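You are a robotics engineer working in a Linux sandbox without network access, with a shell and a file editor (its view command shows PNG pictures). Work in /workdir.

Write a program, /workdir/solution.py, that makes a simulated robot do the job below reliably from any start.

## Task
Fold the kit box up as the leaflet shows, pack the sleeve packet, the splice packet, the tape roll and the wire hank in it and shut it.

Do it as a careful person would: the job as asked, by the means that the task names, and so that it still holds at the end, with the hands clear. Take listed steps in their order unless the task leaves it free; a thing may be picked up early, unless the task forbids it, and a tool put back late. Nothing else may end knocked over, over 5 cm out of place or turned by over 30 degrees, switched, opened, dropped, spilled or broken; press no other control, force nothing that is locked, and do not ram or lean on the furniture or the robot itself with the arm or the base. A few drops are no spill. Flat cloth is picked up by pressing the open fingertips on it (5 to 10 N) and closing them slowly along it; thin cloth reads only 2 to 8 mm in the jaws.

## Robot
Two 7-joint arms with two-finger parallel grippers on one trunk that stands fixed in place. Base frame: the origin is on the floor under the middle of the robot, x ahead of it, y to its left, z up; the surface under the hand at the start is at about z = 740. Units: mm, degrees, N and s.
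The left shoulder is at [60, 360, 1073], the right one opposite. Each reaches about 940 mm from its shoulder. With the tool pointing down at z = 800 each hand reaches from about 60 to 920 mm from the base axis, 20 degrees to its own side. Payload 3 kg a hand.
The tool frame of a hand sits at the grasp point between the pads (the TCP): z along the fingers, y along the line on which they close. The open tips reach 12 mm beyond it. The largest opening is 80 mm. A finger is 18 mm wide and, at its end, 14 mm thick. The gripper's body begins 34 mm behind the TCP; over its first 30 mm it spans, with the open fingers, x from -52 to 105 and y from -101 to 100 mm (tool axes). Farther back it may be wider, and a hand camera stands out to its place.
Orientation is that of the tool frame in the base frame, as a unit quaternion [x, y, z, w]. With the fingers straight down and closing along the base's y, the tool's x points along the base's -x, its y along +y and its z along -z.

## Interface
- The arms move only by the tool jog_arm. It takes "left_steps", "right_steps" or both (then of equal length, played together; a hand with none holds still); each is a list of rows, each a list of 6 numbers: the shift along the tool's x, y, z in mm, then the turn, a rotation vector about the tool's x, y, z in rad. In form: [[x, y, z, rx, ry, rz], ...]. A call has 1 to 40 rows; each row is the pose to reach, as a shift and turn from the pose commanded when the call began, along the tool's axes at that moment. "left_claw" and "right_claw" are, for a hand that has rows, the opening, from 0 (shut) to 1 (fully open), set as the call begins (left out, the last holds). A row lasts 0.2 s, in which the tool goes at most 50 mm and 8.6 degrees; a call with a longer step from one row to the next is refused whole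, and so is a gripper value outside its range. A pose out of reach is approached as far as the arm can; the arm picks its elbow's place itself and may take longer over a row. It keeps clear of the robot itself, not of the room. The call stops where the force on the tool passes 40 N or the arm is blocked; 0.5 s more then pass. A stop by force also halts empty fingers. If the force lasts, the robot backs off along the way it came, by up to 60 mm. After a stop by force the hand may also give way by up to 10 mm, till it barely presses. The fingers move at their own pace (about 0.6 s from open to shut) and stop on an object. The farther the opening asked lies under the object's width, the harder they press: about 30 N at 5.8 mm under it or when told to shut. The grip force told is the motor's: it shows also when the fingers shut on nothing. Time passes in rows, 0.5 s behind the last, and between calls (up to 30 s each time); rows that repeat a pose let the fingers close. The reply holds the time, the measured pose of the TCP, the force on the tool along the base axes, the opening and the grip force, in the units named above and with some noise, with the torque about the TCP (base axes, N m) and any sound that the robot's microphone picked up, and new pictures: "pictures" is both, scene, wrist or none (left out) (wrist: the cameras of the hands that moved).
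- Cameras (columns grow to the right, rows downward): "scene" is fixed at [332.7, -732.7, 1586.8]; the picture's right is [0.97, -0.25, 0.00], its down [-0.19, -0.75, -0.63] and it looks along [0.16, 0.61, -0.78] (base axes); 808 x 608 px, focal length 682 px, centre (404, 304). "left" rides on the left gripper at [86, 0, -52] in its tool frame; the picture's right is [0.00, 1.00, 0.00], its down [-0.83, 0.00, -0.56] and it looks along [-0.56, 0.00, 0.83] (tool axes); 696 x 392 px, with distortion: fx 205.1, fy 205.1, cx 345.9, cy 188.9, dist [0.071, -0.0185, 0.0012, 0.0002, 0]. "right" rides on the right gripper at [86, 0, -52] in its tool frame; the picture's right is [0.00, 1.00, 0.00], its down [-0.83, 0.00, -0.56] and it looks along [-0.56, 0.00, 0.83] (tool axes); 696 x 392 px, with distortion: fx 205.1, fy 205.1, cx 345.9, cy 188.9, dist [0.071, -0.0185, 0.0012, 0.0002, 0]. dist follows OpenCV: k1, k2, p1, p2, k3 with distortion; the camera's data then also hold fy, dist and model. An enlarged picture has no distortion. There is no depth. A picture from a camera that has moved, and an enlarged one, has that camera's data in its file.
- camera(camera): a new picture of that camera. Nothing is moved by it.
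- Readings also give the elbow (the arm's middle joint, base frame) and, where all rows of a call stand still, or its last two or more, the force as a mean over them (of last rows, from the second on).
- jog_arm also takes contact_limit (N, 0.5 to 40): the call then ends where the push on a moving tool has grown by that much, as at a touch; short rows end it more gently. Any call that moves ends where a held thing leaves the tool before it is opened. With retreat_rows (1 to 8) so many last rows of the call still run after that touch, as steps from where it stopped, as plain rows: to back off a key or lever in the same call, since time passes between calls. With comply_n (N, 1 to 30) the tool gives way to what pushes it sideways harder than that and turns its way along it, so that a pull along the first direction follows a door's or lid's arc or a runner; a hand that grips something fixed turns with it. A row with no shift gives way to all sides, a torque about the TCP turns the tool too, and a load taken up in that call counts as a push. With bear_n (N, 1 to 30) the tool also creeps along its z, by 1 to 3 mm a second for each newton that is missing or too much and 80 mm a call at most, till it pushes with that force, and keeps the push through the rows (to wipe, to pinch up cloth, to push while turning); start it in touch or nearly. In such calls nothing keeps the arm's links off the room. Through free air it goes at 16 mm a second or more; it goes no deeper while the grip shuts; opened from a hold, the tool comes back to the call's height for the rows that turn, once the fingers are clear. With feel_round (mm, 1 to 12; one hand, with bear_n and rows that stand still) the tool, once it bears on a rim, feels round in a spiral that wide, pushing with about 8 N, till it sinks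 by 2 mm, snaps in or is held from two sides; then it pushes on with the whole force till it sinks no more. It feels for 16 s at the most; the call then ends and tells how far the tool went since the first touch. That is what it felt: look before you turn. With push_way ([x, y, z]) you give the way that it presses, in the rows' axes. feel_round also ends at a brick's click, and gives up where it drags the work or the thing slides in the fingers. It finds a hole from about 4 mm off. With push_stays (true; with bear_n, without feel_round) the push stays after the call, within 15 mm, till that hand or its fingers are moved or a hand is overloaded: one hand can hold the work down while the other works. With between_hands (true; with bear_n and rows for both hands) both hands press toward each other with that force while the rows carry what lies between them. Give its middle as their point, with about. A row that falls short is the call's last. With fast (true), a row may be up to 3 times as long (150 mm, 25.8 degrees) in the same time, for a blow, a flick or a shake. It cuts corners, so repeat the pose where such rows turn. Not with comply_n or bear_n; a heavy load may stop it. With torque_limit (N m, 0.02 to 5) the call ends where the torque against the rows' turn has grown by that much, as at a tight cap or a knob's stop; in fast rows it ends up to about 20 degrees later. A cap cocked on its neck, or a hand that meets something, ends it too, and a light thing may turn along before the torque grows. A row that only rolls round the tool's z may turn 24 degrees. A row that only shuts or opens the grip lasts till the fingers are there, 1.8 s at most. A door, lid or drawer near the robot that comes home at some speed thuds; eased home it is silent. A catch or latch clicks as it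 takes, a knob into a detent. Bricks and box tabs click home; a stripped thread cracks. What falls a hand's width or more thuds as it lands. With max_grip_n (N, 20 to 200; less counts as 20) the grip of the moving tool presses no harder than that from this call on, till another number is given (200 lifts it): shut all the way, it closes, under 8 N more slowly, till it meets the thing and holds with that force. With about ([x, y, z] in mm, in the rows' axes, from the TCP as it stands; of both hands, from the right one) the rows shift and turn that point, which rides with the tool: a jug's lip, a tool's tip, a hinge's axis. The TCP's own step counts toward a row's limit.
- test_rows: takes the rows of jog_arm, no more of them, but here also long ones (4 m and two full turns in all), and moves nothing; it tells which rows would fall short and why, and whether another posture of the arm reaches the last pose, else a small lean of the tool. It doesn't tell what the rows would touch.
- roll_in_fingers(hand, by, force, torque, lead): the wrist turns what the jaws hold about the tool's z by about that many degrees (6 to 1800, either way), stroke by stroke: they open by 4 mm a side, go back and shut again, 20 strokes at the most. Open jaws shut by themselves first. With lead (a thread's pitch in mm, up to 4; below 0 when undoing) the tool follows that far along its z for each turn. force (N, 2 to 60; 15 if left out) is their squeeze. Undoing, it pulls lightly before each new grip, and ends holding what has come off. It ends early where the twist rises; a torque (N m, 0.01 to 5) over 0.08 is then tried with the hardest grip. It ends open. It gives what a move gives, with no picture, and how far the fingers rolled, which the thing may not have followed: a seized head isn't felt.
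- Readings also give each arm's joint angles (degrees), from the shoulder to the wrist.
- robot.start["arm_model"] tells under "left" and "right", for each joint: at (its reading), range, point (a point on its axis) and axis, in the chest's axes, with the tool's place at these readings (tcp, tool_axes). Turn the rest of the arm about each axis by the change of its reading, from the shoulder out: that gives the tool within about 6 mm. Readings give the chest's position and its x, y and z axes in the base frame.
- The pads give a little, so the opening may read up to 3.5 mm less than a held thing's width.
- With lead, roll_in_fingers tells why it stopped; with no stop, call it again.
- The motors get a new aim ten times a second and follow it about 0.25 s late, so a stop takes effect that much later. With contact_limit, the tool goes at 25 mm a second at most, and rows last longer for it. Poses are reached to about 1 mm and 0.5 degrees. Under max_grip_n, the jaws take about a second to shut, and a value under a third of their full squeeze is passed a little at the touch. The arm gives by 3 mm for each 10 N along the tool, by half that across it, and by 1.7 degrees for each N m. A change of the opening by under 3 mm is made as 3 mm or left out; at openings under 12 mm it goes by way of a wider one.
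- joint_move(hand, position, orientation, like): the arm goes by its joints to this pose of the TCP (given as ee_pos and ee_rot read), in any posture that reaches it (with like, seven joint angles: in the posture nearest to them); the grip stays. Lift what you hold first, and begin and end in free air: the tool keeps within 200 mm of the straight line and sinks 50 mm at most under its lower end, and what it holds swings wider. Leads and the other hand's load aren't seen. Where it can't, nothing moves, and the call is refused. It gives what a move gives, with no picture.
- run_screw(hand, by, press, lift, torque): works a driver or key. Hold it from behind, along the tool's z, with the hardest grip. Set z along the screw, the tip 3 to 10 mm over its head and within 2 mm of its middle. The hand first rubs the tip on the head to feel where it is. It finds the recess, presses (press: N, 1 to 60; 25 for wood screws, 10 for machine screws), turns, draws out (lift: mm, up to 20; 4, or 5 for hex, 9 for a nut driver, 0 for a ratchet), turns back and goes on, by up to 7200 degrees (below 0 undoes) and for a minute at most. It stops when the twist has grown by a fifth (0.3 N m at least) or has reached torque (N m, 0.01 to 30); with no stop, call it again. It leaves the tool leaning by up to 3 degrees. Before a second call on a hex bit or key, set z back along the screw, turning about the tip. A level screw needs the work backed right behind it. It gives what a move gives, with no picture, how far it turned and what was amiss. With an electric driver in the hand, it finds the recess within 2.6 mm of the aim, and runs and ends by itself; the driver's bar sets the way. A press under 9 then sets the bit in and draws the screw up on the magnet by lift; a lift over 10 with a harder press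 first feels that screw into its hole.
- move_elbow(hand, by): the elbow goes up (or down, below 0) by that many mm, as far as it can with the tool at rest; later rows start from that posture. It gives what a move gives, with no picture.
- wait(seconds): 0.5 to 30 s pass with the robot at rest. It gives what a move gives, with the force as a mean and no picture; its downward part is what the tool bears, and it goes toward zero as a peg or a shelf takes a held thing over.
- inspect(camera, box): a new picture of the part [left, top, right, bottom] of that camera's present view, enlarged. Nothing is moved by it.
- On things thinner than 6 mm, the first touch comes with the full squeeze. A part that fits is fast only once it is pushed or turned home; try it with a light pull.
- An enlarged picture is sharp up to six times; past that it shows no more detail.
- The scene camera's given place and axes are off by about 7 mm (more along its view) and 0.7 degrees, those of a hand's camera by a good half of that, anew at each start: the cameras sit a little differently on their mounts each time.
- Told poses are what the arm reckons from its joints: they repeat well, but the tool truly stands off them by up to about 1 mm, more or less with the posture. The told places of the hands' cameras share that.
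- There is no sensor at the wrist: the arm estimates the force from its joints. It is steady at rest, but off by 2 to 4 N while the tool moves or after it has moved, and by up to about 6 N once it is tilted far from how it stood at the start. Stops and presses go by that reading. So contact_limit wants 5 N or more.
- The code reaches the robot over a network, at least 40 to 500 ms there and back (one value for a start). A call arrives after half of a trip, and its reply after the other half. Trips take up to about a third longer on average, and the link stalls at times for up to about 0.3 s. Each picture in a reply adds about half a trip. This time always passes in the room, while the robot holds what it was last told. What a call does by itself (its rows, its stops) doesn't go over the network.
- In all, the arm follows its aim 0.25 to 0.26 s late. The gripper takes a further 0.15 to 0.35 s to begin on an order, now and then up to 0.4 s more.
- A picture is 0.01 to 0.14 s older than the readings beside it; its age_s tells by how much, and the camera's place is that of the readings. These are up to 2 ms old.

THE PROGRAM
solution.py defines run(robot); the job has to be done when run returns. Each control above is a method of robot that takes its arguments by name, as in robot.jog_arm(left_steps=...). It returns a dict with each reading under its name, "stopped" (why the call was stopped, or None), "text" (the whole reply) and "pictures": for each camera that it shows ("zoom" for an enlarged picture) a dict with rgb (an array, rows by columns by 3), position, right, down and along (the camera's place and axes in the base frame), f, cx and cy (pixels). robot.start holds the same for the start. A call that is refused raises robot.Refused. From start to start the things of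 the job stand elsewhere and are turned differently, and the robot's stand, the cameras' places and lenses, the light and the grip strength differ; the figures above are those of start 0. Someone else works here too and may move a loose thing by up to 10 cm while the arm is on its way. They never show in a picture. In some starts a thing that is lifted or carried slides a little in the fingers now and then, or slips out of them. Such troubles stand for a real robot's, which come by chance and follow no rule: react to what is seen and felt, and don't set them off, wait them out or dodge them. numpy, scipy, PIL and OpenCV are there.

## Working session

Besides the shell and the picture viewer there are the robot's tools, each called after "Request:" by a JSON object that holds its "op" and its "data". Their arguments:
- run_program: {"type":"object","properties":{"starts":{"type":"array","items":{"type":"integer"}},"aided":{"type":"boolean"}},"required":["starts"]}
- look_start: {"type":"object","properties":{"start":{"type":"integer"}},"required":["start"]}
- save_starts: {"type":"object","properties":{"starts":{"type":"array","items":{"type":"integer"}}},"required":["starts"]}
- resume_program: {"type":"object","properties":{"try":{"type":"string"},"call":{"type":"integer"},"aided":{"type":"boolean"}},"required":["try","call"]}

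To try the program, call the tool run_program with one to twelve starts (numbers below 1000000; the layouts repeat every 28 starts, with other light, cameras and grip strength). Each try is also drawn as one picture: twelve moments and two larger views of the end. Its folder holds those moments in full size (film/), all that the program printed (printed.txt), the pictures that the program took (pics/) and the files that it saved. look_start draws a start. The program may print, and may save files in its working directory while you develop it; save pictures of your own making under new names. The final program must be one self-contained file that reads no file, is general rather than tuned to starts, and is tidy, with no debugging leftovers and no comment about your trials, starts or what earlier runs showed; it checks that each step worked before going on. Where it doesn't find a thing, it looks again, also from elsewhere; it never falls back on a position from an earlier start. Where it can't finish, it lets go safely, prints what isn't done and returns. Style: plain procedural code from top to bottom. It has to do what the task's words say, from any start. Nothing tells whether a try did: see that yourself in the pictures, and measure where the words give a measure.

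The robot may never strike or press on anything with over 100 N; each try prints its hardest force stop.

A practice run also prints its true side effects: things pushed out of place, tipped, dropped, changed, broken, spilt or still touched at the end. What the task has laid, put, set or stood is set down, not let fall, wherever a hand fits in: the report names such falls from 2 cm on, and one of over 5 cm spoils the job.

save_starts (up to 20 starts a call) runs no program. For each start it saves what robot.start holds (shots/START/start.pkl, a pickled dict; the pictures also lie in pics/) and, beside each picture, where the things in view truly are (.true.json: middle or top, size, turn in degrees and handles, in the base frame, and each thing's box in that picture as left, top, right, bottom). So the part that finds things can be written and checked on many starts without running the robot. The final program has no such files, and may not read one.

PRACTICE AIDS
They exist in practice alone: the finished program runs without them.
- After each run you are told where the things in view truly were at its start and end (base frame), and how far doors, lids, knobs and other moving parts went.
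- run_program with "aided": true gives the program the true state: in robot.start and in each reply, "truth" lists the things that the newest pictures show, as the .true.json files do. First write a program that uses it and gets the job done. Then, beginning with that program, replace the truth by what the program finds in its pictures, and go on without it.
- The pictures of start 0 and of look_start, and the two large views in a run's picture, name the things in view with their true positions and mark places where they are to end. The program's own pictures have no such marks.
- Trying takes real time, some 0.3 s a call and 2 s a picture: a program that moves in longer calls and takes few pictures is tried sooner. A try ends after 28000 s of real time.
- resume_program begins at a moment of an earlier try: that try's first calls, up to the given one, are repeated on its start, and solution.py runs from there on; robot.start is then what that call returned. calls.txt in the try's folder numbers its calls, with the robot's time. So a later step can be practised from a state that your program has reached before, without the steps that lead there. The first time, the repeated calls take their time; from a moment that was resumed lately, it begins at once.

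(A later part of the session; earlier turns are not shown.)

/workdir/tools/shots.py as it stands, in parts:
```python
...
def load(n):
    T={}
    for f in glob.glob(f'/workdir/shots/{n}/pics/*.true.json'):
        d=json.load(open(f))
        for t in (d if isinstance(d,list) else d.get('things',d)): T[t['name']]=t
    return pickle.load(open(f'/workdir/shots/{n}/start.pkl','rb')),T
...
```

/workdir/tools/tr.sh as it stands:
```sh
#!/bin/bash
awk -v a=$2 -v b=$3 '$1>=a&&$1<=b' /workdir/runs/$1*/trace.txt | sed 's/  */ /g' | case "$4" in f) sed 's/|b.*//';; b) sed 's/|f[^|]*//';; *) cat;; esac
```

```bash
cd /workdir && cat src/30_tray.py
```

```text
# ---------------------------------------------------------------- the side walls

def pad(hand, s):
    """The lower edge of the pad on side s of a wide open hand that closes along X."""
    return 0, 40 * s * END[hand], 12


def carry_edge(hand, offset, way, newtons, poses):
    """Push against the card's edge just so hard that friction takes it up through the poses.

    Gives how far the finger has sunk past the last one."""
    def lean_on(point, turn, push, slack, tries, mm):
        for _ in range(tries):
            move({hand: [at(point + push * way, turn, offset)]}, mm=mm, deg=1.5)
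            missing = newtons + (force(hand) - zero) @ way
            push += np.clip(0.7 * missing, -2, 4)
            if missing < slack:
                return push
        raise RuntimeError('the edge slipped off the finger')

    way = np.array(way, float)
    point, turn = poses[0]
    move({hand: [at(point - 7 * way + [0, 0, z], turn, offset) for z in (50, 6, 6)]}, mm=20)
    sync(hand)
    zero = force(hand)
    lower = np.zeros(3)
    for _ in range(3):
        # The card is thin, so a finger that has ridden up on the way is set again.
        move({hand: [at(point - 5 * way, turn, offset)]}, mm=1.5)
        push = lean_on(point - lower, turn, 3.0, 1.5, 7, 2)
        excess = where(hand, offset)[2] - point[2]
        if excess < 1.1:
            break
        lower[2] += excess - 0.6
    for index, (point, turn) in enumerate(poses[1:]):
        push = lean_on(point, turn, push, 3, 4, 6 if index else 2)
    return (where(hand, offset) - point) @ way


def lever(s, again):
    """Start a side's crease: one hand pins that side while the other lifts the opposite edge."""
    lifter, pinner, apart, start, top = (BACK, FRONT, 48, 0, 30) if s == NEAR else (FRONT, BACK, 95, 2.5, 32)
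    turn, offset, y = rot('y', -2.4 * s) @ across(lifter), pad(lifter, -s), 15 + END[lifter] * apart / 2
    move({lifter: [at((-s * 152, y, 50), turn, offset)], pinner: [at((s * 126, 30 - y, 50), across(pinner, 18))]}, jaws={lifter: 80, pinner: 0})
    press(pinner, s * 126, 30 - y, across(pinner, 18), 22)

    def edge(degrees, radius, drop=0):
        c, n = cos_sin(degrees)
        return np.array([s * (91.5 - radius * c), y, 0.2 + 236 * n - drop])

    carry_edge(lifter, offset, (s, 0, 0), 7 + again,
               [(edge(start + degrees, 236.5 - degrees ** 2 / 220, 236 * cos_sin(start)[1]), turn) for degrees in (0, 1.5, 5, 10, 16, 23, top)])
    down = [edge(degrees, 229) for degrees in (24, 17, 10)] + [(-s * 158, y, 38), (-s * 158, y, 90)]
    move({lifter: [at(point, turn, offset) for point in down]}, mm=10)
    ease_off(pinner)


def wall_point(s, y, degrees, lean, push=0):
    """Where a pad that leans outward must have its lower edge to hold a side wall at this angle."""
    (c, n), (lean_c, lean_n) = cos_sin(degrees), cos_sin(lean)
    if degrees < 90 - lean:
        x, z = 53.5 * c + 1.5 * n, 1.5 + 53.5 * n - 1.5 * c
        below = min(4 + max(0, degrees - 35) / 4, 12, (z - FINGER * lean_n) / lean_c)
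        x, z = x - lean_n * below - push, z - lean_c * below
    else:
        x, z = 41.5 * c + (1.5 - push) * n, 1.5 + 41.5 * n - (1.5 - push) * c
    return np.array([s * (91.5 + x), y, z])


def wall_path(s, y, lean, angles, push=0):
    return [at(wall_point(s, y, degrees, lean, push), rot('y', lean * s) @ across(FRONT), pad(FRONT, s)) for degrees in angles]


def lift_side(s, again):
    """Stand a side wall up by its edge while the other hand holds the floor down."""
    if fold(('side', s)) < 3 and fold(('side', -s)) < 20:
        lever(s, again)
        look()
    turn, offset, y = rot('y', 7 * s) @ across(FRONT), pad(FRONT, s), -42
    move({FRONT: [at((s * 152, y - 30, 70), turn, offset)], BACK: [at((-14 * s, 45, 70), across(BACK, 14))]})
    hold_down(BACK, -14 * s, 45, 22)
    angles = [degrees for degrees in (6, 11, 17, 24, 32, 42) if degrees > fold(('side', s)) - 9]
    sunk = carry_edge(FRONT, offset, (-s, 0, 0), 10 + again,
                      [(wall_point(s, y, degrees, 7) - [0, 0, 0.7 * (again > 0)], turn) for degrees in angles])
    move({FRONT: wall_path(s, y, 7, (52, 62, 72, 82, 90), min(sunk, 10) + 2)}, mm=6)
    move({FRONT: wall_path(s, y, 7, (80, 65, 50, 40)) + wall_path(s, y, 7, [40], -12) + [at((s * 148, y, 75), turn, offset)]}, mm=12)
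    ease_off(BACK)


def bend_side(s, again):
    """Bend a side wall far past upright and hold it there, so that it springs back to about upright."""
    turn, offset, y = rot('y', 15 * s) @ across(FRONT), pad(FRONT, s), 55
    hold_down(BACK, 0, 175, 22)
    move({FRONT: [at((s * 145, y, 85), turn, offset)] + wall_path(s, y, 15, [40], -10)}, mm=25)
    move({FRONT: wall_path(s, y, 15, (45, 58, 72, 85, 98, 110, 120, 130, 142 - 2.5 * s + 4 * again), 2)}, mm=6)
    wait(10)
    move({FRONT: wall_path(s, y, 15, (125, 110, 95, 80, 65, 55))}, mm=10)
    move({FRONT: wall_path(s, y, 15, [55], -8) + [at((s * 130, y, 80), turn, offset)]}, mm=15)
    ease_off(BACK)


def raise_sides():
    spread_elbows()
    for action, least, order in ((lever, 4, (NEAR, FAR)), (lift_side, 32, (NEAR, FAR)), (bend_side, 82, (FAR, NEAR))):
        for s in order:
            fold_until(('side', s), least, action)


# ---------------------------------------------------------------- the ears

def twist_ear(s, e, again):
    """Pinch an ear and turn it far past square about its crease."""
    hand, holder = (FRONT, BACK) if e == END[FRONT] else (BACK, FRONT)
    start, top = np.clip(fold(('ear', s, e)), 0, 90), 150 - 2 * s + 3 * again
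    flip = 180 if (hand, s) == (BACK, NEAR) else 0

    def pose(degrees, z=34):
        c, n = cos_sin(degrees)
        return at((s * (92.5 - 45 * n), e * (93.2 + 45 * c), z), rot('z', s * e * (degrees - 90) + flip) @ DOWN)

    hold_down(holder, 0, -e * 175, 18)
    move({hand: [pose(max(start, 20), 110), pose(start, 80)]}, jaws={hand: 50})
    move({hand: [pose(start)]}, mm=12)
    pinch(hand, 0.8, 6, 20)
    move({hand: [pose(degrees) for degrees in np.linspace(start, top, 11)]}, deg=8)
    wait(6)
    move({hand: [pose(degrees) for degrees in (135, 120, 105, 90)]})
    move({hand: still(hand, 4) + [pose(90, 80)]}, mm=15, jaws={hand: 30})
    ease_off(holder)


def turn_ears_in():
    for e in END.values():
        for s in (FAR, NEAR):
            fold_until(('ear', s, e), 81, twist_ear)


# ---------------------------------------------------------------- the front wall

def leading(opening):
    """The lower edge of the pad on the lid's side, of a hand that closes along Y."""
    return 0, opening / 2, 12


def knuckle(opening):
    """The lower edge of that finger's back."""
    return leading(opening + 2 * FINGER)


def trailing(opening):
    return 0, -opening / 2, 12


def strip_point(degrees, radius):
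    """A point under the strip of front wall and inner wall, were it to stay straight."""
    c, n = cos_sin(degrees)
    return np.array([0, -96.6 - radius * c - 1.5 * n, 0.2 + radius * n - min(degrees / 20, 1) * 1.5 * c])


def strip_path(opening, *steps):
    return [at(strip_point(degrees, radius), along(-lean), knuckle(opening)) for degrees, radius, lean in steps]


def lift_front():
    """Bend the strip up by its edge, so far that a finger fits under it afterwards.

    Near the trunk a quick lean makes the tool dip, so the hand leans slowly at the strip."""
    hold_down(BACK, 0, 175, 21)
    move({FRONT: [at((0, -216, 70), DOWN, knuckle(0))]}, jaws={FRONT: 0})
    sunk = carry_edge(FRONT, knuckle(0), (0, 1, 0), 5.5, [(strip_point(degrees, radius), along(-lean)) for degrees, radius, lean
                                                          in ((0, 112, 0), (3, 112, 3), (9, 112, 11), (17, 111, 21))])
    move({FRONT: strip_path(0, (28, 108.5 - sunk, 33), (40, 108 - sunk, 35), (50, 107 - sunk, 28), (60, 106 - sunk, 20))}, mm=6, deg=1.5)
    move({FRONT: strip_path(0, (45, 110, 25), (30, 112, 22), (17, 116, 15), (8, 118, 10), (8, 140, 8), (40, 180, 0))}, mm=12, deg=3)
    ease_off(BACK)


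def press_wall_top(y, turn, offset, newtons):
    """With the front wall between the open jaws, press on its top with the palm."""
    for z in (6, 3, 1, -0.5, -2, -3, -4, -5):
        if force(FRONT)[2] < newtons:
            move({FRONT: [at((0, y, z), turn, offset)] * 2}, mm=1.5)


def strip_is_hooked():
    return fold('wall top') + fold('inner wall') > 35


def strip_lies_flat():
    shift, turn = panel_frames()['inner wall']
    return (shift + turn @ [0, -208.5, 0])[2] - TABLE < 22 and not strip_is_hooked()


def roll_front():
    """Stand the front wall up and lay the inner wall over the ears, ending with the wall between the jaws."""
    def behind(opening, *steps):
        return {FRONT: [at((0, y, z), along(-lean), trailing(opening)) for y, z, lean in steps]}

    if strip_is_hooked():
        move(behind(50, (-210, 130, 30)), jaws={FRONT: 50})
        move(behind(50, (-210, 45, 30), (-165, 40, 42), (-145, 38, 45), (-122, 42, 42)), mm=8, deg=1.5)
    else:
        move({FRONT: strip_path(50, (40, 180, 0), (20, 140, 8))}, mm=25, jaws={FRONT: 50})
        move({FRONT: strip_path(50, (8, 130, 8), (8, 113, 8), (14, 106, 15), (25, 100, 26), (38, 98, 33), (50, 98, 35), (60, 98, 35),
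                                (70, 98, 30), (80, 98, 25), (90, 97, 20))}, mm=8, deg=1.5)
        move({FRONT: [at(rot('x', -degrees) @ [0, -1.5, radius] + [0, -96.6, 54.5], along(-lean), knuckle(50))
                      for degrees, radius, lean in ((22, 45, 15), (45, 46, 10), (60, 48, 12), (75, 52, 15))]}, mm=6, deg=1.5)
    # Pushed past upright, the front wall levers the ears in under the inner wall; drawing back frees them.
    move(behind(50, (-112, 47, 35), (-100, 50, 25)), mm=4, deg=1.5)
    move(behind(50, (-98.5, 47.5, 18), (-108, 47, 20)), mm=3, deg=1.5)
    for opening, *step in ((46, -106, 45, 14), (43, -104, 43, 8), (43, -101, 38, 4), (37, -99, 27, 4), (33, -98.6, 18, 0)):
        move(behind(opening, step, step), mm=2.5, deg=2, jaws={FRONT: opening})
        if force(FRONT)[2] > 20:
            raise RuntimeError('the inner wall is caught on the ears')
    # Unless the wall's top is creased flat, it would spring up and draw the tabs out again.
    press_wall_top(-100, along(6), trailing(33), 29.5)
    wait(6)
    move(behind(33, (-99, 17, 0)), mm=4, deg=2)


def squeeze_front():
    """Shut the jaws on front wall and inner wall until the two lie together."""
    for opening in (26, 19):
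        move({FRONT: [at((0, -98.5, 16), DOWN, trailing(opening))] * 2}, mm=4, jaws={FRONT: opening})
    for _ in range(4):
        move({FRONT: [at((0, -93, 17.8), along(8))]}, deg=2, jaws={FRONT: reading(FRONT, 'gripper_width') + 10})
        pinch(FRONT, 5, 40)
        if reading(FRONT, 'gripper_width') < 14:
            return
    check_hold(FRONT, 5, 22)


def snap_tabs():
    """Draw the inner wall against the front wall, then press on their top until the tabs click home."""
    def pull(*steps):
        return {FRONT: [at((0, y, z), along(3), leading(24)) for y, z in steps]}

    for y in (-101, -103, -105):
        move(pull((y, 17), (y, 17), (y, 17)), mm=3, jaws={FRONT: 24})
        move(pull((y, 7), (y + 11, 7)), mm=2)
        press_wall_top(y + 11, along(3), leading(24), 26)
        move(pull((y + 11, 17)), mm=6)
        if state['clicks'] > 1:
            break
    move({FRONT: [at((0, -93, z), along(3)) for z in (17, 17, 17, 75)]}, mm=10, jaws={FRONT: 60})


def straddle_front():
    move({FRONT: [at((0, -93.3, z), DOWN) for z in (90, 70)]}, mm=25, jaws={FRONT: 40})
    move({FRONT: [at((0, -93.3, 34), DOWN)]}, mm=9)


def grip_tray():
    """Pinch the double front wall."""
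    straddle_front()
    pinch(FRONT, 6, 11.5)


def fold_front():
    hold_down(BACK, 0, 175, 21)
    roll_front()
    # Shutting jaws may jerk the box, which is not to happen under a pressing finger.
    lift(BACK, by=15, mm=5)
    squeeze_front()
    press(BACK, 0, 175, across(BACK, 14), 21)
    snap_tabs()
    ease_off(BACK)


def lock_front():
    spread_elbows()
    for _ in range(10):
        state['clicks'] = 0
        attempt(lift_front if strip_lies_flat() else fold_front)
        look({'front wall': range(90, -1, -15), 'wall top': (82, 55, 25, 10, 0), 'inner wall': (98, 40, 15, 0)},
             {('side', NEAR): [87], ('side', FAR): [87]})
        if state['clicks'] and fold('front wall') > 80 and attempt(grip_tray):
            expect({'front wall': 90, 'wall top': 82, 'inner wall': 98})
            for s in (NEAR, FAR):
                expect({('side', s): 89.5, ('ear', s, END[FRONT]): 90})
            return
    raise RuntimeError('the front wall does not stay locked')
```

```bash
cd /workdir && cat src/40_lid.py
```

```text
# ---------------------------------------------------------------- the back wall, the wings and the flap

def lid_point(back, lid, radius, out=0):
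    """A point that far from the lid's crease and that far outside its middle plane."""
    return np.array([0, 96.6, 1.5]) + rot('x', back) @ [0, 53, 0] + rot('x', back + lid) @ [0, radius, -out]


def flap_point(back, lid, flap, radius, out=0):
    return lid_point(back, lid, 183.1) + rot('x', back + lid + flap) @ [0, radius, -out]


def lid_slope():
    return fold('back wall') + fold('lid')


def tipped(point, turn, degrees):
    """A pose on the tray when that is tipped up about its front edge."""
    edge = np.array([0, -98.1, 0])
    return at(edge + rot('x', degrees) @ (point - edge), rot('x', degrees) @ turn)


def front_grip(tip=0):
    return tipped(np.array([0, -93.3, 34]), DOWN, tip)


def flap_grip(back, flap, radius=20, lid=0, tip=0):
    return tipped(flap_point(back, lid, flap, radius), along(90 - back - lid - flap), tip)


def move_tray(place):
    """Carry the tray by its front wall, a little off the table."""
    start, path = state['model']['place'], []
    lift(FRONT, by=TABLE + 46.5 - aim(FRONT)[0][2], mm=1.5)
    for share in np.linspace(0.25, 1, 4):
        expect({'place': start + share * (place - start)})
        path.append(raised(front_grip(), 0.5))
    move({FRONT: path}, mm=6, deg=2.5)
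    lift(FRONT, by=-4.5, mm=1.5)


def release_tray():
    """Let go of the front wall and press its tabs home again, since the pinch draws them up a little."""
    move({FRONT: still(FRONT, 4) + [at((0, -93, 16), DOWN)]}, mm=6, jaws={FRONT: 30})
    press_wall_top(-93, DOWN, TIP, 26)
    wait(3)
    move({FRONT: [at((0, -93, z), DOWN) for z in (10, 20, 100)]}, mm=15)


def raise_back():
    """Tip the tray so that the flap can be pinched in the air, and stand the back wall up by it."""
    move({BACK: [at((0, 380, 270), along(20)), flap_grip(-5, 0, 100, tip=30)]}, jaws={BACK: 76})
    move({FRONT: [front_grip(tip) for tip in (0, 10, 20, 30)]}, deg=2.5)
    move({BACK: [flap_grip(-5, 0, tip=30)]}, mm=20)
    move({BACK: still(BACK, 1)}, jaws={BACK: 0}, max_grip_n=200)
    if reading(BACK, 'gripper_width') < 1:
        move({BACK: [flap_grip(-5, 0, 100, tip=30)]})
        move({FRONT: [front_grip(tip) for tip in (20, 10, 0)]}, deg=2.5)
        raise RuntimeError('the flap was missed')
    shares = np.arange(1, 9) / 8
    move({BACK: [flap_grip(95 * share - 5, 0, 20 + share, tip=30 - 30 * share) for share in shares],
          FRONT: [raised(front_grip(30 - 30 * share), -4 * share) for share in shares]}, mm=15)
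    wait(5)
    move({BACK: [flap_grip(back, 0, 21) for back in range(80, 35, -10)]}, mm=15)
    move({BACK: still(BACK, 4) + [flap_grip(40, 0, 85)]}, mm=20, jaws={BACK: 70})


def look_at_lid():
    wings = {('wing', s): [fold(('wing', s))] for s in (NEAR, FAR)}
    look({'back wall': range(0, 61, 5), 'lid': [0], 'flap': [0], **wings}, spots={BACK: (280, 270)})


def twist_wing(s):
    """Pinch a wing of the raised lid and turn it in past square."""
    back, lid = fold('back wall'), fold('lid')
    frame = rot('x', back + lid - 90)

    def pose(degrees):
        turn = frame @ rot('z', -s * degrees)
        return at(lid_point(back, lid, 148) + [s * 87, 0, 0] + turn @ [28 if s == FAR else -36, 0, 0],
                  turn @ rot('y', 35 if s == FAR else -10) @ DOWN)

    clear = at(lid_point(back, lid, 267) + [s * 110, 0, 0], frame @ DOWN)
    move({BACK: [clear, backed_off(pose(0), 55)]}, jaws={BACK: 70})
    move({BACK: [pose(0)]}, mm=20)
    pinch(BACK, 0.8, 6)
    move({BACK: [pose(degrees) for degrees in np.linspace(0, 102, 8)]})
    wait(3)
    move({BACK: [pose(degrees) for degrees in (85, 70, 58)]})
    move({BACK: still(BACK, 4) + [backed_off(pose(58), 55), clear]}, mm=20, jaws={BACK: 30})
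    expect({('wing', s): 57})


def fold_flap():
    """Pinch the flap and lay the lid down by it, so that the flap turns in past square."""
    back, lid = fold('back wall'), fold('lid')
    move({BACK: [flap_grip(back, 0, 100, lid)]}, jaws={BACK: 70})
    move({BACK: [flap_grip(back, 0, 20, lid)]}, mm=20)
    pinch(BACK, 0.8, 6)
    move({BACK: [flap_grip(back + share * (1 - back), 100 * share, 20, lid - share * lid) for share in np.linspace(0, 1, 8)]}, mm=12)
    release_tray()
    hold_lid_down()
    move({BACK: [flap_grip(1, flap) for flap in (85, 70, 58)]})
    move({BACK: still(BACK, 4) + [flap_grip(1, 58, 80)]}, mm=15, jaws={BACK: 30})
    expect({'flap': 58})
    leave_lid()


def hold_lid_down():
    move({FRONT: [at((0, y, z), across(FRONT, 12)) for y, z in ((60, 130), (168, 100))]}, jaws={FRONT: 80})
    hold_down(FRONT, 0, 168, 24, lean=12)


def leave_lid():
    move({FRONT: [at((0, y, z), across(FRONT, 12)) for y, z in ((168, 10), (160, 30))]}, mm=8)
    move({FRONT: [at((0, 120, 110), across(FRONT, 12))]})


def crease_wings_and_flap():
    if reading(FRONT, 'gripper_width') > 14:
        grip_tray()
    square = work_place()
    square[0] = np.clip(square[0], min(480, square[0] + 45), max(550, state['edge'] + 105))
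    move_tray(square)
    if lid_slope() < 18:
        raise_back()
    look_at_lid()
    for s in (FAR, NEAR):
        if fold(('wing', s)) < 35:
            # The wrist rolls less far one way, so the tray is turned to meet it.
            turned = s == NEAR
            if turned:
                move_tray(square + [30, 0, -20 * state['mirror']])
            twist_wing(s)
            if turned:
                move_tray(square)
            look_at_lid()
    fold_flap()


def bend_wing(s, again):
    """Bend a wing far past upright and hold it there."""
    def pose(degrees, lean):
        c, n = cos_sin(degrees)
        return at((s * (87 + 36 * c + 1.5 * n), 285, 1.5 + 36 * n - 1.5 * c), rot('y', lean * s) @ across(BACK), pad(BACK, s))

    turn = rot('y', 10 * s) @ across(BACK)
    move({BACK: [at((s * 130, 300, 85), turn, pad(BACK, s))]})
    hold_lid_down()
    move({BACK: [at((s * 130, 285, z), turn, pad(BACK, s)) for z in (75, 26)]}, mm=25)
    move({BACK: [pose(*step) for step in ((50, 10), (65, 10), (80, 10), (95, 12), (110, 15), (125, 18), (140, 18), (156 + 3 * again, 18))]}, mm=5)
    wait(5 + 3 * again)
    move({BACK: [pose(*step) for step in ((135, 18), (110, 15), (85, 10), (65, 10))] + [at((s * 110, 285, 75), turn, pad(BACK, s))]}, mm=10)
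    move({BACK: [at((0, 330, 150), across(BACK))]})
    leave_lid()


def look_from_above(*scans):
    """The lid's crease is either still straight or has taken a fold."""
    creased = [{'back wall': [degrees], 'lid': range(32, 93, 5), 'flap': (58, 86)} for degrees in (32, 50, 69, 88)]
    look(*scans, spots=HIGH, either=[{'back wall': range(0, 61, 4), 'lid': [0], 'flap': [58]}] + creased)


def shape_lid():
    creases = [('wing', FAR), ('wing', NEAR), 'flap']
    for _ in range(4):
        attempt(crease_wings_and_flap)
        look_from_above({'front wall': (90, 52)}, *({name: range(0, 91, 10)} for name in creases))
        if fold('front wall') < 70:
            lock_front()
        elif min(map(fold, creases)) > 35 and lid_slope() < 18:
            break
    else:
        raise RuntimeError('the wings and the flap do not stay folded')
    expect({'front wall': 90})
    spread_elbows()
    for s in (FAR, NEAR):
        fold_until(('wing', s), 86, bend_wing)
```

```bash
cd /workdir && cp -r src src_082 && python - <<'E'
import pickle,glob,numpy as np
from scipy.spatial.transform import Rotation as R
s=pickle.load(open(glob.glob('shots/*/start.pkl')[0],'rb'))
m=s['arm_model']['left']; P=np.array(m['point']);A=np.array(m['axis'])
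for q in (170,172,173,174):
    w=R.from_rotvec(A[3]*np.radians(q-m['at'][3])).apply(P[4]-P[3])+P[3]
    print(q,np.linalg.norm(w-P[0]))
print(np.linalg.norm(np.array(m['tcp'])-P[6]), P[5]-P[6])
E
cat tools/dry.py | head -70; cat dev/hook.py; grep -h SHORT runs/08*/log.txt runs/07*/log.txt | sed 's/^ *[0-9]* *[0-9]* *//; s/row [0-9]*//g; s/short by.*//' | sort | uniq -c | sort -rn | head -20
```

```text
170 235.33344345658614
172 223.94070931562598
173 218.2409773927663
174 212.54118510332054
100.00009999995 [-83.7  27.7 106.9]
"""dry.py X MIRROR [names]: run the actions on the mock arm model"""
import sys,glob,numpy as np
sys.path.insert(0,'/workdir/tools'); import mock
g={}; exec(''.join(open(f).read() for f in sorted(glob.glob('/workdir/src/*.py'))),g); globals().update(g)
bx,mir=float(sys.argv[1]),int(sys.argv[2]); m=mock.Mock(); m.bx=bx
state.update(robot=m,reply=m.start,aim={},mirror=mir,things={},load=None,clicks=0,model={'place':np.array([bx,-80.*mir,0])}); expect(dict.fromkeys(PANELS,0)); sync(*SIDES)
def lk(*scans,spots=LOW): move({h:[at((0,y,z),across(h))]*2 for h,(y,z) in spots.items()},jaws=dict.fromkeys(spots,80))
g.update(look=lk,check_hold=lambda *a:0,work_place=lambda:np.array([bx,-80.*mir,0]),
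 press=lambda h,x,y,R,n,top=3:move({h:[at((x,y,top+2),R)]}),carry_edge=lambda h,off,way,n,poses:move({h:[at(p,R,off) for p,R in poses]}) or 0)
rd=reading; g['reading']=lambda h,n: max(rd(h,n),2.) if n=='gripper_width' else rd(h,n)
E=expect
def tw(s): tw0(s); E({('wing',s):57}); m.report('tw%d'%s)
tw0=twist_wing; g['twist_wing']=tw
def rb(): rb0(); E({'back wall':29}); m.report('rb')
rb0=raise_back; g['raise_back']=rb
seq=[('lever',(-1,0)),('lever',(1,0)),('lift_side',(-1,0)),('lift_side',(1,0)),('bend_side',(1,0)),('bend_side',(-1,0))]+[('twist_ear',(s,e,0)) for e in (-1,1) for s in (1,-1)]+[('fold_front',()),('crease_wings_and_flap',()),('bend_wing',(1,0)),('bend_wing',(-1,0)),('prop_lid',()),('crease_lid',()),('tuck',())]
lk(); m.reset()
for n,a in seq:
    if sys.argv[3:] and n not in sys.argv[3:]: continue
    if n=='crease_lid': E({'back wall':30})
    g[n](*a); lk(spots=HIGH if n in('crease_wings_and_flap','prop_lid','crease_lid','tuck') else LOW); m.report(n[:10]+''.join('%+d'%i for i in a[:-1]))
print('T',round(m.t))

# ================= development hooks (not part of the final program)
import pickle as _pk, traceback as _tb, time as _tm
_D=dict(calls=0,truth={},n=0,log=[],seen={},t=0,depth=0)
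_NAMES={'Ls':'left side','Rs':'right side','Lf':'left front ear','Rf':'right front ear','Lb':'left back ear','Rb':'right back ear','F':'front wall','T':'wall top','I':'inner wall','B':'back wall','L':'lid','Lw':'left lid wing','Rw':'right lid wing','Fl':'lid flap'}
def log(*a):
    with open('log.txt','a') as f: print('%3d %4.0f'%(_D['calls'],_D['t']),*a,file=f)
def truth_line():
    T=_D['truth']; o=[]
    for k,v in _NAMES.items():
        t=T.get('kit box '+v)
        if t and abs(t['now']-_D['seen'].get(k,0))>=1: _D['seen'][k]=t['now']; o.append('%s=%.0f'%(k,t['now']))
    t=T.get('kit box')
    if t and 'model' in state:
        d=np.array([*t['centre'][:2],wrap(t['yaw'],180)])-state['model']['place']
        o.append('d[%.0f %.0f %.0f]'%tuple(d)+(' tilt%.0f'%t['tilt'] if t.get('tilt',0)>1 else ''))
    return ' '.join(o)
def hand_line(*hs):
    return ' '.join('|%s %s F%s w%.1f'%(h[0],where(h).round(1).tolist(),force(h).round().astype(int).tolist(),reading(h,'gripper_width')) for h in hs).replace(', ',' ')
class _Spy:
    def __init__(s,r): s.r=r; s.start=r.start; s.Refused=r.Refused
    def __getattr__(s,name):
        def call(**k):
            _D['calls']+=1; r=getattr(s.r,name)(**k); _D['t']=r.get('time_s',_D['t'])
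            for t in r.get('truth') or []: _D['truth'][t['name']]=t
            if r.get('stopped'): log('  STOP',r['stopped'].replace('the force on the tool ','')[11:62])
            for key in r:
                if 'out of reach' in key: log('  SHORT',key[:5],r[key])
            for l in r['text'].split('\n'):
                if l.startswith('heard'): log('  SOUND',l[:80])
            if name=='camera':
                _D['n']+=1; p=dict(r['pictures'][k['camera']]); p['rgb']=cv2.imencode('.png',p['rgb'][...,::-1])[1]
                _pk.dump(dict(side=k['camera'],picture=p,truth=r.get('truth'),state={a:b for a,b in state.items() if a not in('robot','reply','bin')}),open('v%04d.pkl'%_D['calls'],'wb'))
            elif 'left_ee_pos' in r and 'model' in state:
                old=state.get('reply'); state['reply']=r
                with open('trace.txt','a') as f: print(_D['calls'],'%.0f'%_D['t'],[x.name for x in _tb.extract_stack() if x.name not in('call','move','wrapped','lift','wait')][-1],truth_trace(),hand_line(FRONT,BACK),file=f)
                with open('joints.txt','a') as f: print(_D['calls'],*[_short(np.array(r[h+k])) for h in SIDES for k in('_joint angles','_elbow')],file=f)
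                state['reply']=old
            return r
        return call
def truth_trace():
    keep=_D['seen']; _D['seen']=_D.setdefault('seen2',{}); o=truth_line(); _D['seen']=keep; return o
def _short(a): return str(np.round(a).astype(int).tolist()).replace(',','') if isinstance(a,np.ndarray) else str(a) if isinstance(a,(str,int)) else '%.1f'%a if isinstance(a,float) else ''
def _wrap(name,after=None,ckpt=False):
    f=globals().get(name)
    if not f: return
    def wrapped(*a,**k):
        if ckpt: _D['step']=name; _ckpt(name)
        try: r=f(*a,**k)
        except Exception as e:
            if not getattr(e,'told',0): log('  FAIL',name,*map(_short,a),repr(e)[:140],truth_line(),hand_line(FRONT,BACK)); e.told=1
            raise
        log(name,*map(_short,a),after(r,*a,**k) if after else '',truth_line()); return r
    globals()[name]=wrapped
def _ckpt(name):
    s={a:b for a,b in state.items() if a not in('robot','reply')}
    _pk.dump(s,open('c%04d_%s.pkl'%(_D['calls'],name),'wb'))
def _thing(r,views,name):
    t=_D['truth'].get(name); p=state['things'].get(name)
    return 'MISS' if not r else _short(p)+(' err'+_short(np.array([*(t['centre'][:2]-p[:2]),wrap(t['yaw']-p[2],180)*(name!='tape roll')])) if t else '')
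def _look(r,*scans,**k): c,t=overlap(r); return ' '.join('%s:%.0f'%(n[:6] if isinstance(n,str) else n[0]+''.join('%+d'%i for i in n[1:]),fold(n)) for s in scans for n in s)+' n%d %.1f%%'%(_D.get('agree',0),100*t/c)
_fit=fit_box
def fit_box(*a,**k): _D['agree']=_fit(*a,**k); return _D['agree']
_STEPS=['lay_out','raise_sides','turn_ears_in','lock_front','shape_lid','pack','shut_lid']
_wrap('find_thing',_thing); _wrap('look',_look); _wrap('choose_grasp',lambda r,*a:str(r and np.round(r).tolist()))
_wrap('survey',lambda r:'%s edge %s ends %s leaf %s'%(_short(state['model']['place']),state['edge'],_short(np.array(state['ends'])),_short(np.array(state['leaflet']))))
_wrap('calibrate',lambda r:'%s %s %s n%d'%(*[state['model'][k].round(1).tolist() for k in('place','left','right')],_D['agree']))
for _n in 'drag_clear carry_blank pick put_aside let_go lever lift_side bend_side twist_ear lift_front roll_front snap_tabs raise_back twist_wing fold_flap bend_wing pack_thing prop_lid crease_lid tuck press_lid'.split(): _wrap(_n)
_wrap('grip_tray',lambda r:'w%.1f'%reading(FRONT,'gripper_width'))
for _n in _STEPS: _wrap(_n,ckpt=True)
_att=attempt
def attempt(*a): _ckpt(_D.get('step','lay_out')); return _att(*a)
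_run=run
def run(robot):
    robot=_Spy(robot)
    for t in robot.start.get('truth') or []: _D['truth'][t['name']]=t
    todo=_STEPS[_STEPS.index(_FROM):_STEPS.index(_TO)+1]
    for n in _STEPS:
        if n not in todo: globals()[n]=lambda:None
    if not _STATE:
        if _CODE: globals()['lay_out']=lambda:exec(_CODE,globals())
        return _run(robot)
    import base64,zlib; state['clicks']=0; state['cast']=dict.fromkeys(SIDES,np.zeros(2))
    state.update(_pk.loads(zlib.decompress(base64.b64decode(_STATE))),robot=robot); _D['calls']=_CALL
    state['reply']=robot.wait(seconds=.5)
    if _CODE: return exec(_CODE,globals())
    for n in todo: globals()[n]()
      8 SHORT left   (: joint 4 at its end (1 is at the shoulder); 
      1 SHORT left   (: the arm would meet the other arm; 
```

```bash
cd /workdir && head -60 runs/082_start209/log.txt | cut -c1-220; bash tools/tr.sh 082_start209 38 70
```

```text
  6    6 find_thing  tape roll [331 373 58] err[2 -8 0] d[3 -8 0]
  6    6 find_thing  splice packet [504 -305 93] err[3 -3 1] d[3 -8 0]
  6    6 find_thing  sleeve packet [361 -341 80] err[7 -5 1] d[3 -8 0]
  6    6 find_thing  wire hank [390 549 148] err[2 -8 -1] d[3 -8 0]
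  6    6 survey [396 87 -27] edge 250.0 ends [-525 725] leaf [675 25 13] d[3 -8 0]
  6    6 choose_grasp splice packet right [504 -305 93] [180, 0, 0, 0, 0, 0] d[3 -8 0]
  9   17 find_thing  splice packet [509 -302 94] err[-2 -6 0] d[3 -8 0]
 14   27 pick splice packet  d[3 -8 0]
 14   27 choose_grasp splice packet right [558 -373 0] 0 [0, 0, 0, 0, 0, 0] d[3 -8 0]
 14   27 choose_grasp splice packet right [572 -387 0] 0 [0, 0, 0, 0, 0, 0] d[3 -8 0]
 16   34   STOP row 7 (right hand): changed by as much as was asked
 17   36 put_aside right splice packet [464 -80 0]  d[3 -8 0]
 22   44 find_thing  tape roll [332 373 -3] err[1 -8 0] d[3 -8 0]
 22   44 find_thing  splice packet [567 -376 1] err[5 -3 -1] d[3 -8 0]
 22   44 find_thing  sleeve packet [361 -341 80] err[7 -5 1] d[3 -8 0]
 22   44 find_thing  wire hank [390 550 150] err[2 -9 -3] d[3 -8 0]
 22   44 choose_grasp sleeve packet right [361 -341 80] [0, 0, 0, 0, 0, 0] d[5 -8 1]
 25   52 find_thing  sleeve packet [363 -348 80] err[5 2 1] d[5 -8 1]
 30   62 pick sleeve packet  d[5 -8 1]
 30   62 choose_grasp sleeve packet right [348 -358 0] 0 [0, 0, 0, 0, 0, 0] d[5 -8 1]
 30   62 choose_grasp sleeve packet right [362 -372 0] 0 [0, 0, 0, 0, 0, 0] d[5 -8 1]
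 32   68   STOP row 7 (right hand): changed by as much as was asked
 33   71 put_aside right sleeve packet [464 -80 0]  d[5 -8 1]
 38   78 find_thing  tape roll [332 373 -4] err[1 -8 0] d[5 -8 1]
 38   78 find_thing  splice packet [568 -376 1] err[4 -3 -1] d[5 -8 1]
 38   78 find_thing  sleeve packet [350 -360 180] err[8 -5 1] d[5 -8 1]
 38   78 find_thing  wire hank [390 550 -31] err[2 -9 -2] d[5 -8 1]
 45  101 carry_blank [464 -80 0]  F=1 d[-53 141 -24]
 48  104 find_thing  tape roll [332 373 145] err[1 -8 0] d[-53 141 -24]
 48  104 find_thing  splice packet [568 -376 1] err[4 -3 -1] d[-53 141 -24]
 48  104 find_thing  sleeve packet [351 -360 179] err[7 -5 2] d[-53 141 -24]
 48  104 find_thing  wire hank [390 550 150] err[2 -9 -3] d[-53 141 -24]
 55  127 carry_blank [464 -80 0]  d[-43 125 -20]
 58  130 find_thing  tape roll [332 373 102] err[1 -8 0] d[-43 125 -20]
 58  130 find_thing  splice packet [568 -376 1] err[4 -3 -1] d[-43 125 -20]
 58  130 find_thing  sleeve packet [350 -360 0] err[8 -5 1] d[-43 125 -20]
 58  130 find_thing  wire hank [390 550 -30] err[2 -9 -3] d[-43 125 -20]
 66  152 carry_blank [464 -80 0]  d[6 0 0]
 69  155 find_thing  tape roll [332 373 147] err[1 -8 0] d[6 0 0]
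 69  155 find_thing  splice packet [568 -376 0] err[4 -3 0] d[6 0 0]
 69  155 find_thing  sleeve packet [351 -360 0] err[7 -5 1] d[6 0 0]
 69  155 find_thing  wire hank [390 550 149] err[2 -9 -2] d[6 0 0]
 78  166 calibrate [469.9, -79.6, 0.1] [-6.3, 1.8, -2.6, -0.2, -0.2, -0.2, -0.2] [-2.9, 3.2, 5.2, -0.0, -0.1, -0.2, -0.4] n829 d[0 -0 -0]
 78  166 lay_out  d[0 -0 -0]
 97  205 lever -1 0  Ls=7 Rs=1 d[-1 -0 -0]
100  207 look  side-1:6 n325 0.2% Lw=1 d[0 -2 -0]
118  241 lever 1 0  Ls=14 Rs=6 Rw=1 d[1 -3 1]
121  243 look  side+1:6 n262 0.1% d[1 -2 0]
141  275 lift_side -1 0  Ls=47 d[2 -2 0]
144  277 look  side-1:50 n312 0.2% d[0 -1 -0]
165  312 lift_side 1 0  Rs=45 d[0 -2 -0]
168  314 look  side+1:49 n300 0.2% d[1 -1 0]
179  348 bend_side 1 0  Rs=81 Rf=-1 Rb=-1 d[1 -1 0]
182  350 look  side+1:83 n314 0.3% d[1 -1 0]
193  385 bend_side -1 0  Ls=84 d[-0 -1 0]
196  387 look  side-1:84 n302 0.3% F=-0 d[-0 -2 0]
196  387 raise_sides  d[-0 -2 0]
209  422 twist_ear 1 -1 0  Rf=88 d[-0 -2 0]
212  426 look  ear+1-1:93 n313 0.3% d[-0 -2 0]
226  465 twist_ear -1 -1 0  Lf=89 d[-0 -1 0]
39 85 carry_blank d[5 -8 1] |f [-0.0 -234.4 49.0] F[-1 0 -2] w79.5 |b [0.2 399.3 49.5] F[-1 -1 0] w79.9
40 86 carry_blank d[5 -8 1] |f [-0.4 -235.4 6.1] F[-2 -1 -1] w79.5 |b [0.1 399.8 6.4] F[0 -2 0] w79.9
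41 89 carry_blank d[5 -8 1] |f [1.2 -231.3 0.7] F[1 -1 -2] w79.5 |b [0.4 397.1 1.9] F[1 0 0] w79.9
42 91 carry_blank d[7 -4 1] |f [0.8 -220.3 0.7] F[-1 -5 -3] w79.5 |b [0.4 385.9 1.9] F[-2 4 0] w79.9
43 92 carry_blank F=1 d[7 -4 1] |f [0.8 -219.8 3.8] F[-1 -6 -2] w79.5 |b [0.4 385.8 5.3] F[-1 4 -2] w79.9
44 99 carry_blank d[-53 141 -24] |f [0.4 -219.1 3.5] F[-2 1 -1] w79.5 |b [1.0 383.8 4.5] F[-1 -1 -2] w79.9
45 101 carry_blank d[-53 141 -24] |f [0.4 -234.7 49.0] F[-2 0 -2] w79.5 |b [0.7 399.1 49.6] F[-1 -2 -2] w79.9
46 104 look_around d[-53 141 -24] |f [-58.6 -150.1 299.9] F[-2 0 -2] w79.5 |b [-60.0 309.3 300.5] F[0 -1 -1] w79.9
49 111 carry_blank d[4 -9 -0] |f [0.4 -234.0 49.9] F[-1 0 -1] w79.5 |b [0.4 399.4 50.6] F[-1 -3 1] w79.9
50 113 carry_blank d[4 -9 -0] |f [1.0 -233.9 7.1] F[-2 -2 -1] w79.5 |b [0.2 400.0 7.3] F[-1 -1 -1] w79.9
51 114 carry_blank d[4 -9 -0] |f [-0.2 -232.0 0.5] F[-2 -1 -1] w79.5 |b [0.2 397.3 1.1] F[0 -1 0] w79.9
52 116 carry_blank d[7 -3 -0] |f [-0.6 -220.3 0.4] F[-2 -7 -1] w79.5 |b [0.5 385.7 1.5] F[-1 2 -2] w79.9
53 117 carry_blank d[6 -3 -0] |f [-1.3 -220.0 2.9] F[-2 -6 -3] w79.5 |b [-0.7 385.8 4.2] F[1 2 -1] w79.9
54 124 carry_blank d[-43 124 -20] |f [-1.1 -218.9 3.4] F[-2 0 -2] w79.5 |b [-0.3 384.7 3.7] F[0 2 -1] w79.9
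55 127 carry_blank d[-43 125 -20] |f [-0.1 -234.8 48.7] F[0 0 -2] w79.5 |b [-0.4 400.3 49.5] F[-3 -1 -1] w79.9
56 130 look_around d[-43 125 -20] |f [-60.3 -150.3 300.0] F[-1 0 -3] w79.5 |b [-61.4 310.5 299.7] F[-2 0 -2] w79.9
59 137 carry_blank d[4 -9 0] |f [0.2 -234.6 49.8] F[0 -1 0] w79.5 |b [0.2 399.5 50.1] F[0 0 0] w79.9
60 138 carry_blank d[4 -9 0] |f [-0.3 -234.6 6.8] F[-1 -2 -1] w79.5 |b [0.1 399.9 6.9] F[0 -2 0] w79.9
61 140 carry_blank d[4 -9 0] |f [0.4 -231.7 0.5] F[-2 -2 -2] w79.5 |b [-0.0 397.2 1.0] F[-1 0 0] w79.9
62 142 carry_blank d[5 -2 0] |f [0.0 -220.0 0.6] F[-2 -3 -2] w79.5 |b [0.0 385.9 1.0] F[0 3 -1] w79.9
63 143 carry_blank d[5 -2 0] |f [-0.0 -219.8 0.6] F[-2 -7 -2] w79.5 |b [-0.3 385.9 1.4] F[0 7 -2] w79.9
64 144 carry_blank d[5 -3 0] |f [0.5 -220.1 3.4] F[-1 -6 -1] w79.5 |b [-0.5 385.7 4.7] F[1 5 -2] w79.9
65 149 carry_blank d[6 0 0] |f [0.2 -219.8 2.9] F[-3 -6 -1] w79.5 |b [0.5 385.8 3.8] F[-1 7 0] w79.9
66 152 carry_blank d[6 0 0] |f [-0.0 -234.0 49.2] F[-2 0 -2] w79.5 |b [-0.7 399.8 49.5] F[-1 -1 -1] w79.9
67 155 look_around d[6 0 0] |f [-58.9 -149.9 299.4] F[0 -1 -2] w79.5 |b [-61.5 308.8 299.1] F[0 0 1] w79.9
70 159 calibrate d[5 -9 0] |f [-49.9 -79.8 109.6] F[-2 -1 0] w79.5 |b [-50.4 219.6 108.9] F[-1 1 1] w79.9
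```

```bash
cd /workdir && python - <<'E'
import glob,re
for d in sorted(glob.glob('runs/07[4-9]*')+glob.glob('runs/08*')):
    try: L=[l for l in open(d+'/trace.txt') if ' carry_blank ' in l]
    except: continue
    groups=[];last=-9
    for l in L:
        c=int(l.split()[0])
        if c!=last+1: groups.append([])
        groups[-1].append(l); last=c
    for g in groups:
        if len(g)<7: continue
        def P(l):
            m=re.findall(r'\[([^\]]*)\]',l); return [[float(x) for x in s.split()] for s in m]
        if 'd[' not in g[0]: continue
        z=P(g[2]); c=P(g[-4]); u=P(g[-3]); e=P(g[-2])
        s=lambda p:p[4][1]-p[2][1]
        print(d[5:],len(g)-6,'zero',s(z),'clamp',s(c),'up',s(u),'end',s(e),'z',c[1][2],c[3][2],'zup',u[1][2],u[3][2],'d0',u[0],'d',e[0], 'FAIL' if abs(e[0][1])+abs(e[0][0])>25 else '')
E
```

```text
076_start169 2 zero 0.0 clamp 11.0 up 11.0 end 9.0 z 0.6 0.6 zup 4.2 3.8 d0 [7.0, 0.0, 0.0] d [7.0, 0.0, 0.0] 
076_start186 1 zero 0.0 clamp 7.0 up 8.0 end 11.0 z 1.2 0.7 zup 3.9 3.8 d0 [1.0, -1.0, 0.0] d [1.0, -1.0, 0.0] 
076_start191 2 zero 0.0 clamp 14.0 up 11.0 end 14.0 z 0.7 1.3 zup 3.7 4.5 d0 [2.0, -2.0, 1.0] d [3.0, 0.0, 0.0] 
076_start193 1 zero 0.0 clamp 9.0 up 8.0 end 5.0 z 1.0 1.0 zup 4.4 3.9 d0 [-1.0, -1.0, -0.0] d [-1.0, 0.0, 0.0] 
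076_start194 2 zero 2.0 clamp 17.0 up 18.0 end 13.0 z 0.8 1.4 zup 3.2 4.3 d0 [2.0, -1.0, -1.0] d [1.0, -1.0, 0.0] 
076_start195 1 zero 1.0 clamp 10.0 up 9.0 end 1.0 z 0.6 0.5 zup 4.3 3.7 d0 [6.0, -1.0, -0.0] d [20.0, -5.0, 1.0] 
076_start195 2 zero 4.0 clamp 15.0 up 13.0 end 11.0 z 0.8 1.0 zup 3.7 4.1 d0 [5.0, -0.0, -0.0] d [5.0, -1.0, 0.0] 
081_start168 1 zero -1.0 clamp 7.0 up 7.0 end 6.0 z 0.6 0.7 zup 3.2 3.0 d0 [-1.0, -1.0, -0.0] d [-1.0, -1.0, 0.0] 
081_start170 2 zero 2.0 clamp 17.0 up 17.0 end 16.0 z 1.2 0.5 zup 4.4 2.7 d0 [-2.0, -2.0, -1.0] d [-2.0, -1.0, 0.0] 
081_start171 2 zero 1.0 clamp 12.0 up 8.0 end 13.0 z 0.9 0.5 zup 4.5 3.5 d0 [-1.0, -2.0, -1.0] d [-2.0, -2.0, 0.0] 
081_start172 2 zero -1.0 clamp 10.0 up 10.0 end 8.0 z 1.0 0.8 zup 3.0 3.4 d0 [1.0, 0.0, 0.0] d [2.0, 0.0, 0.0] 
081_start173 2 zero 0.0 clamp 12.0 up 10.0 end 14.0 z 0.5 1.0 zup 3.1 3.2 d0 [1.0, -1.0, -0.0] d [2.0, -1.0, 0.0] 
081_start180 2 zero -3.0 clamp 12.0 up 11.0 end 15.0 z 1.1 1.1 zup 4.3 3.1 d0 [1.0, 1.0, -0.0] d [1.0, 0.0, 0.0] 
082_start172 1 zero -3.0 clamp 7.0 up 4.0 end -3.0 z 1.3 1.0 zup 4.3 3.6 d0 [1.0, 0.0, 0.0] d [-9.0, 14.0, 8.0] 
082_start172 1 zero -3.0 clamp 7.0 up 4.0 end 7.0 z 0.8 1.2 zup 4.3 4.5 d0 [2.0, -1.0, 0.0] d [3.0, 0.0, 0.0] 
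082_start202 1 zero 1.0 clamp 9.0 up 10.0 end 2.0 z 0.6 1.8 zup 2.7 4.4 d0 [1.0, -1.0, -0.0] d [-19.0, -11.0, 8.0] FAIL
082_start202 1 zero 2.0 clamp 10.0 up 11.0 end 9.0 z 1.2 1.1 zup 4.2 3.6 d0 [0.0, -1.0, 0.0] d [1.0, 0.0, 0.0] 
082_start203 2 zero -1.0 clamp 12.0 up 7.0 end 13.0 z 1.0 1.1 zup 4.1 3.9 d0 [5.0, -2.0, 0.0] d [5.0, -1.0, 0.0] 
082_start204 2 zero -1.0 clamp 11.0 up 11.0 end 12.0 z 0.8 1.1 zup 4.0 4.4 d0 [2.0, -1.0, 1.0] d [2.0, 0.0, 0.0] 
082_start205 1 zero -1.0 clamp 9.0 up 9.0 end 9.0 z 1.4 0.7 zup 4.3 3.2 d0 [3.0, 0.0, 1.0] d [4.0, -1.0, 1.0] 
082_start206 2 zero -2.0 clamp 11.0 up 10.0 end 11.0 z 1.5 1.3 zup 4.2 3.7 d0 [-0.0, -1.0, 0.0] d [0.0, 0.0, 0.0] 
082_start207 2 zero 2.0 clamp 19.0 up 16.0 end 17.0 z 1.2 1.1 zup 4.2 3.7 d0 [-1.0, -1.0, -0.0] d [0.0, -1.0, 0.0] 
082_start209 1 zero 1.0 clamp 9.0 up 10.0 end -2.0 z 0.7 1.9 zup 3.8 5.3 d0 [7.0, -4.0, 1.0] d [-53.0, 141.0, -24.0] FAIL
082_start209 1 zero 0.0 clamp 9.0 up 8.0 end 2.0 z 0.4 1.5 zup 2.9 4.2 d0 [6.0, -3.0, -0.0] d [-43.0, 124.0, -20.0] FAIL
082_start209 2 zero 2.0 clamp 14.0 up 11.0 end 13.0 z 0.6 1.4 zup 3.4 4.7 d0 [5.0, -3.0, 0.0] d [6.0, 0.0, 0.0] 
082_start210 2 zero 0.0 clamp 12.0 up 11.0 end 12.0 z 0.5 1.1 zup 3.9 3.1 d0 [-1.0, -3.0, 0.0] d [-1.0, -2.0, 0.0] 
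```

```bash
cd /workdir && python - <<'E'
import glob,pickle
last=None
for f in sorted(glob.glob('runs/082_start209/v*.pkl')):
    t=pickle.load(open(f,'rb'))['truth'] or []
    for x in t:
        if 'leaflet' in x['name']:
            cur=(tuple(round(v) for v in x['centre']),x.get('yaw'))
            if cur!=last: print(f[-9:],cur)
            last=cur
E
grep -n "STOP\|FAIL\|SOUND" runs/082_start209/log.txt; sed -n 60,140p runs/082_start209/log.txt | grep -v find_thing | cut -c1-160
```

```text
11: 16   34   STOP row 7 (right hand): changed by as much as was asked
22: 32   68   STOP row 7 (right hand): changed by as much as was asked
69:296  634   STOP row 6 (right hand): the held thing left the tool; t
70:304  653   STOP row 6 (right hand): the held thing left the tool; t
72:306  655   STOP row 3 (right hand): the held thing left the tool; t
73:308  658   STOP row 2 (right hand): the held thing left the tool; t
74:317  675   SOUND heard: click, click
98:445  966   STOP row 7 (left hand): changed by as much as was asked;
138:524 1151   STOP row 13 (left hand): changed by as much as was asked
226  465 twist_ear -1 -1 0  Lf=89 d[-0 -1 0]
229  469 look  ear-1-1:95 n301 0.2% d[1 -1 0]
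242  505 twist_ear 1 1 0  Rb=87 F=-1 d[1 -1 0]
245  508 look  ear+1+1:119 n319 0.2% d[0 -1 0]
258  544 twist_ear -1 1 0  Lb=90 d[-1 -1 0]
261  547 look  ear-1+1:118 n338 0.3% d[0 -1 0]
261  547 turn_ears_in  d[0 -1 0]
278  587 lift_front  F=16 T=7 I=1 d[0 -1 0]
281  590 look   front :12 wall t:18 inner :-1 side-1:85 side+1:82 n302 0.3% d[0 -1 0]
296  634   STOP row 6 (right hand): the held thing left the tool; t
304  653   STOP row 6 (right hand): the held thing left the tool; t
305  654 roll_front  Ls=90 Rf=90 F=89 T=96 I=56 B=1 L=1 d[1 -1 0] tilt2
306  655   STOP row 3 (right hand): the held thing left the tool; t
308  658   STOP row 2 (right hand): the held thing left the tool; t
317  675   SOUND heard: click, click
324  686 snap_tabs  T=92 I=88 B=-0 L=0 d[1 -2 -1]
329  692 look   front :91 wall t:83 inner :98 side-1:90 side+1:89 n293 0.5% d[1 -0 1]
332  699 grip_tray w9.6 Rs=90 I=89 d[1 1 -0]
332  699 lock_front  d[1 1 -0]
343  733 raise_back  d[1 1 0]
345  736 look  back w:33 lid:-2 flap:0 wing-1:0 wing+1:1 n208 0.2% d[1 -2 0]
352  759 twist_wing 1  F=90 Rw=57 d[1 -2 0]
354  763 look  back w:32 lid:-1 flap:-0 wing-1:1 wing+1:56 n210 0.2% d[0 -2 0]
364  789 twist_wing -1  L=-1 Lw=57 Fl=-2 d[2 1 0]
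369  798 look  back w:31 lid:-2 flap:-0 wing-1:58 wing+1:57 n208 0.3% d[0 -2 0]
391  846 fold_flap  T=90 B=1 Fl=59 d[0 0 0]
394  849 look     front :89 wing+1:56 wing-1:56 flap:59 n325 0.3% d[1 -1 0]
411  894 bend_wing 1 0  Rw=90 d[1 -1 0]
414  897 look  wing+1:90 n272 0.5% d[0 -1 0]
428  931 bend_wing -1 0  Lw=89 d[0 -1 0]
431  934 look  wing-1:88 n272 0.4% d[1 -1 0]
431  934 shape_lid  d[1 -1 0]
435  946 choose_grasp tape roll left [332 373 147] [-147.0, 0.0, 10.0, 0.0, 0.0, 0.0] d[1 -1 0]
443  959 pick tape roll  d[1 -1 0]
443  959 choose_grasp tape roll left [333 373 0] 0 None d[1 -1 0]
443  959 choose_grasp tape roll left [348 373 0] 0 [0.0, 0.0, 0.0, 0.0, 0.0, 0.0] d[1 -1 0]
443  959 choose_grasp tape roll left [362 387 0] 0 [20.0, 0.0, 0.0, 0.0, 0.0, 0.0] d[1 -1 0]
445  966   STOP row 7 (left hand): changed by as much as was asked;
446  969 put_aside left tape roll [480 -76 0]  d[1 -1 0]
448  976 pack_thing tape roll  d[1 -1 0]
451  980 look  n268 0.5% d[1 -1 0]
455  991 choose_grasp tape roll left [354 385 115] [-115.0, 0.0, 0.0, 0.0, 0.0, 0.0] d[1 -1 0]
463 1005 pick tape roll  d[1 -1 0]
467 1021 pack_thing tape roll  d[1 -1 0]
470 1024 look  n273 0.5% d[1 -1 0]
473 1034 choose_grasp splice packet right [571 -380 -2] [0, 0, 0, 0, 0, 0] d[1 -1 0]
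481 1048 pick splice packet  d[1 -1 0]
486 1064 pack_thing splice packet  d[1 -1 0]
489 1067 look  n274 0.5% d[1 -1 0]
492 1078 choose_grasp sleeve packet right [357 -360 180] [180, 0, 0, 0, 0, 0] d[1 -1 0]
500 1092 pick sleeve packet  d[1 -1 0]
504 1105 pack_thing sleeve packet  d[1 -1 0]
507 1108 look  n273 0.5% d[1 -1 0]
510 1120 choose_grasp wire hank left [398 552 54] [0, 0, 0, 0, 0, 0] d[1 -1 0]
514 1126 choose_grasp wire hank left [392 540 -31] [0, 0, 0, 0, 0, 0] d[1 -1 0]
522 1141 pick wire hank  d[1 -1 0]
524 1151   STOP row 13 (left hand): changed by as much as was asked
527 1160 pack_thing wire hank  d[1 -1 0]
530 1163 look  n274 0.5% d[1 -1 0]
```

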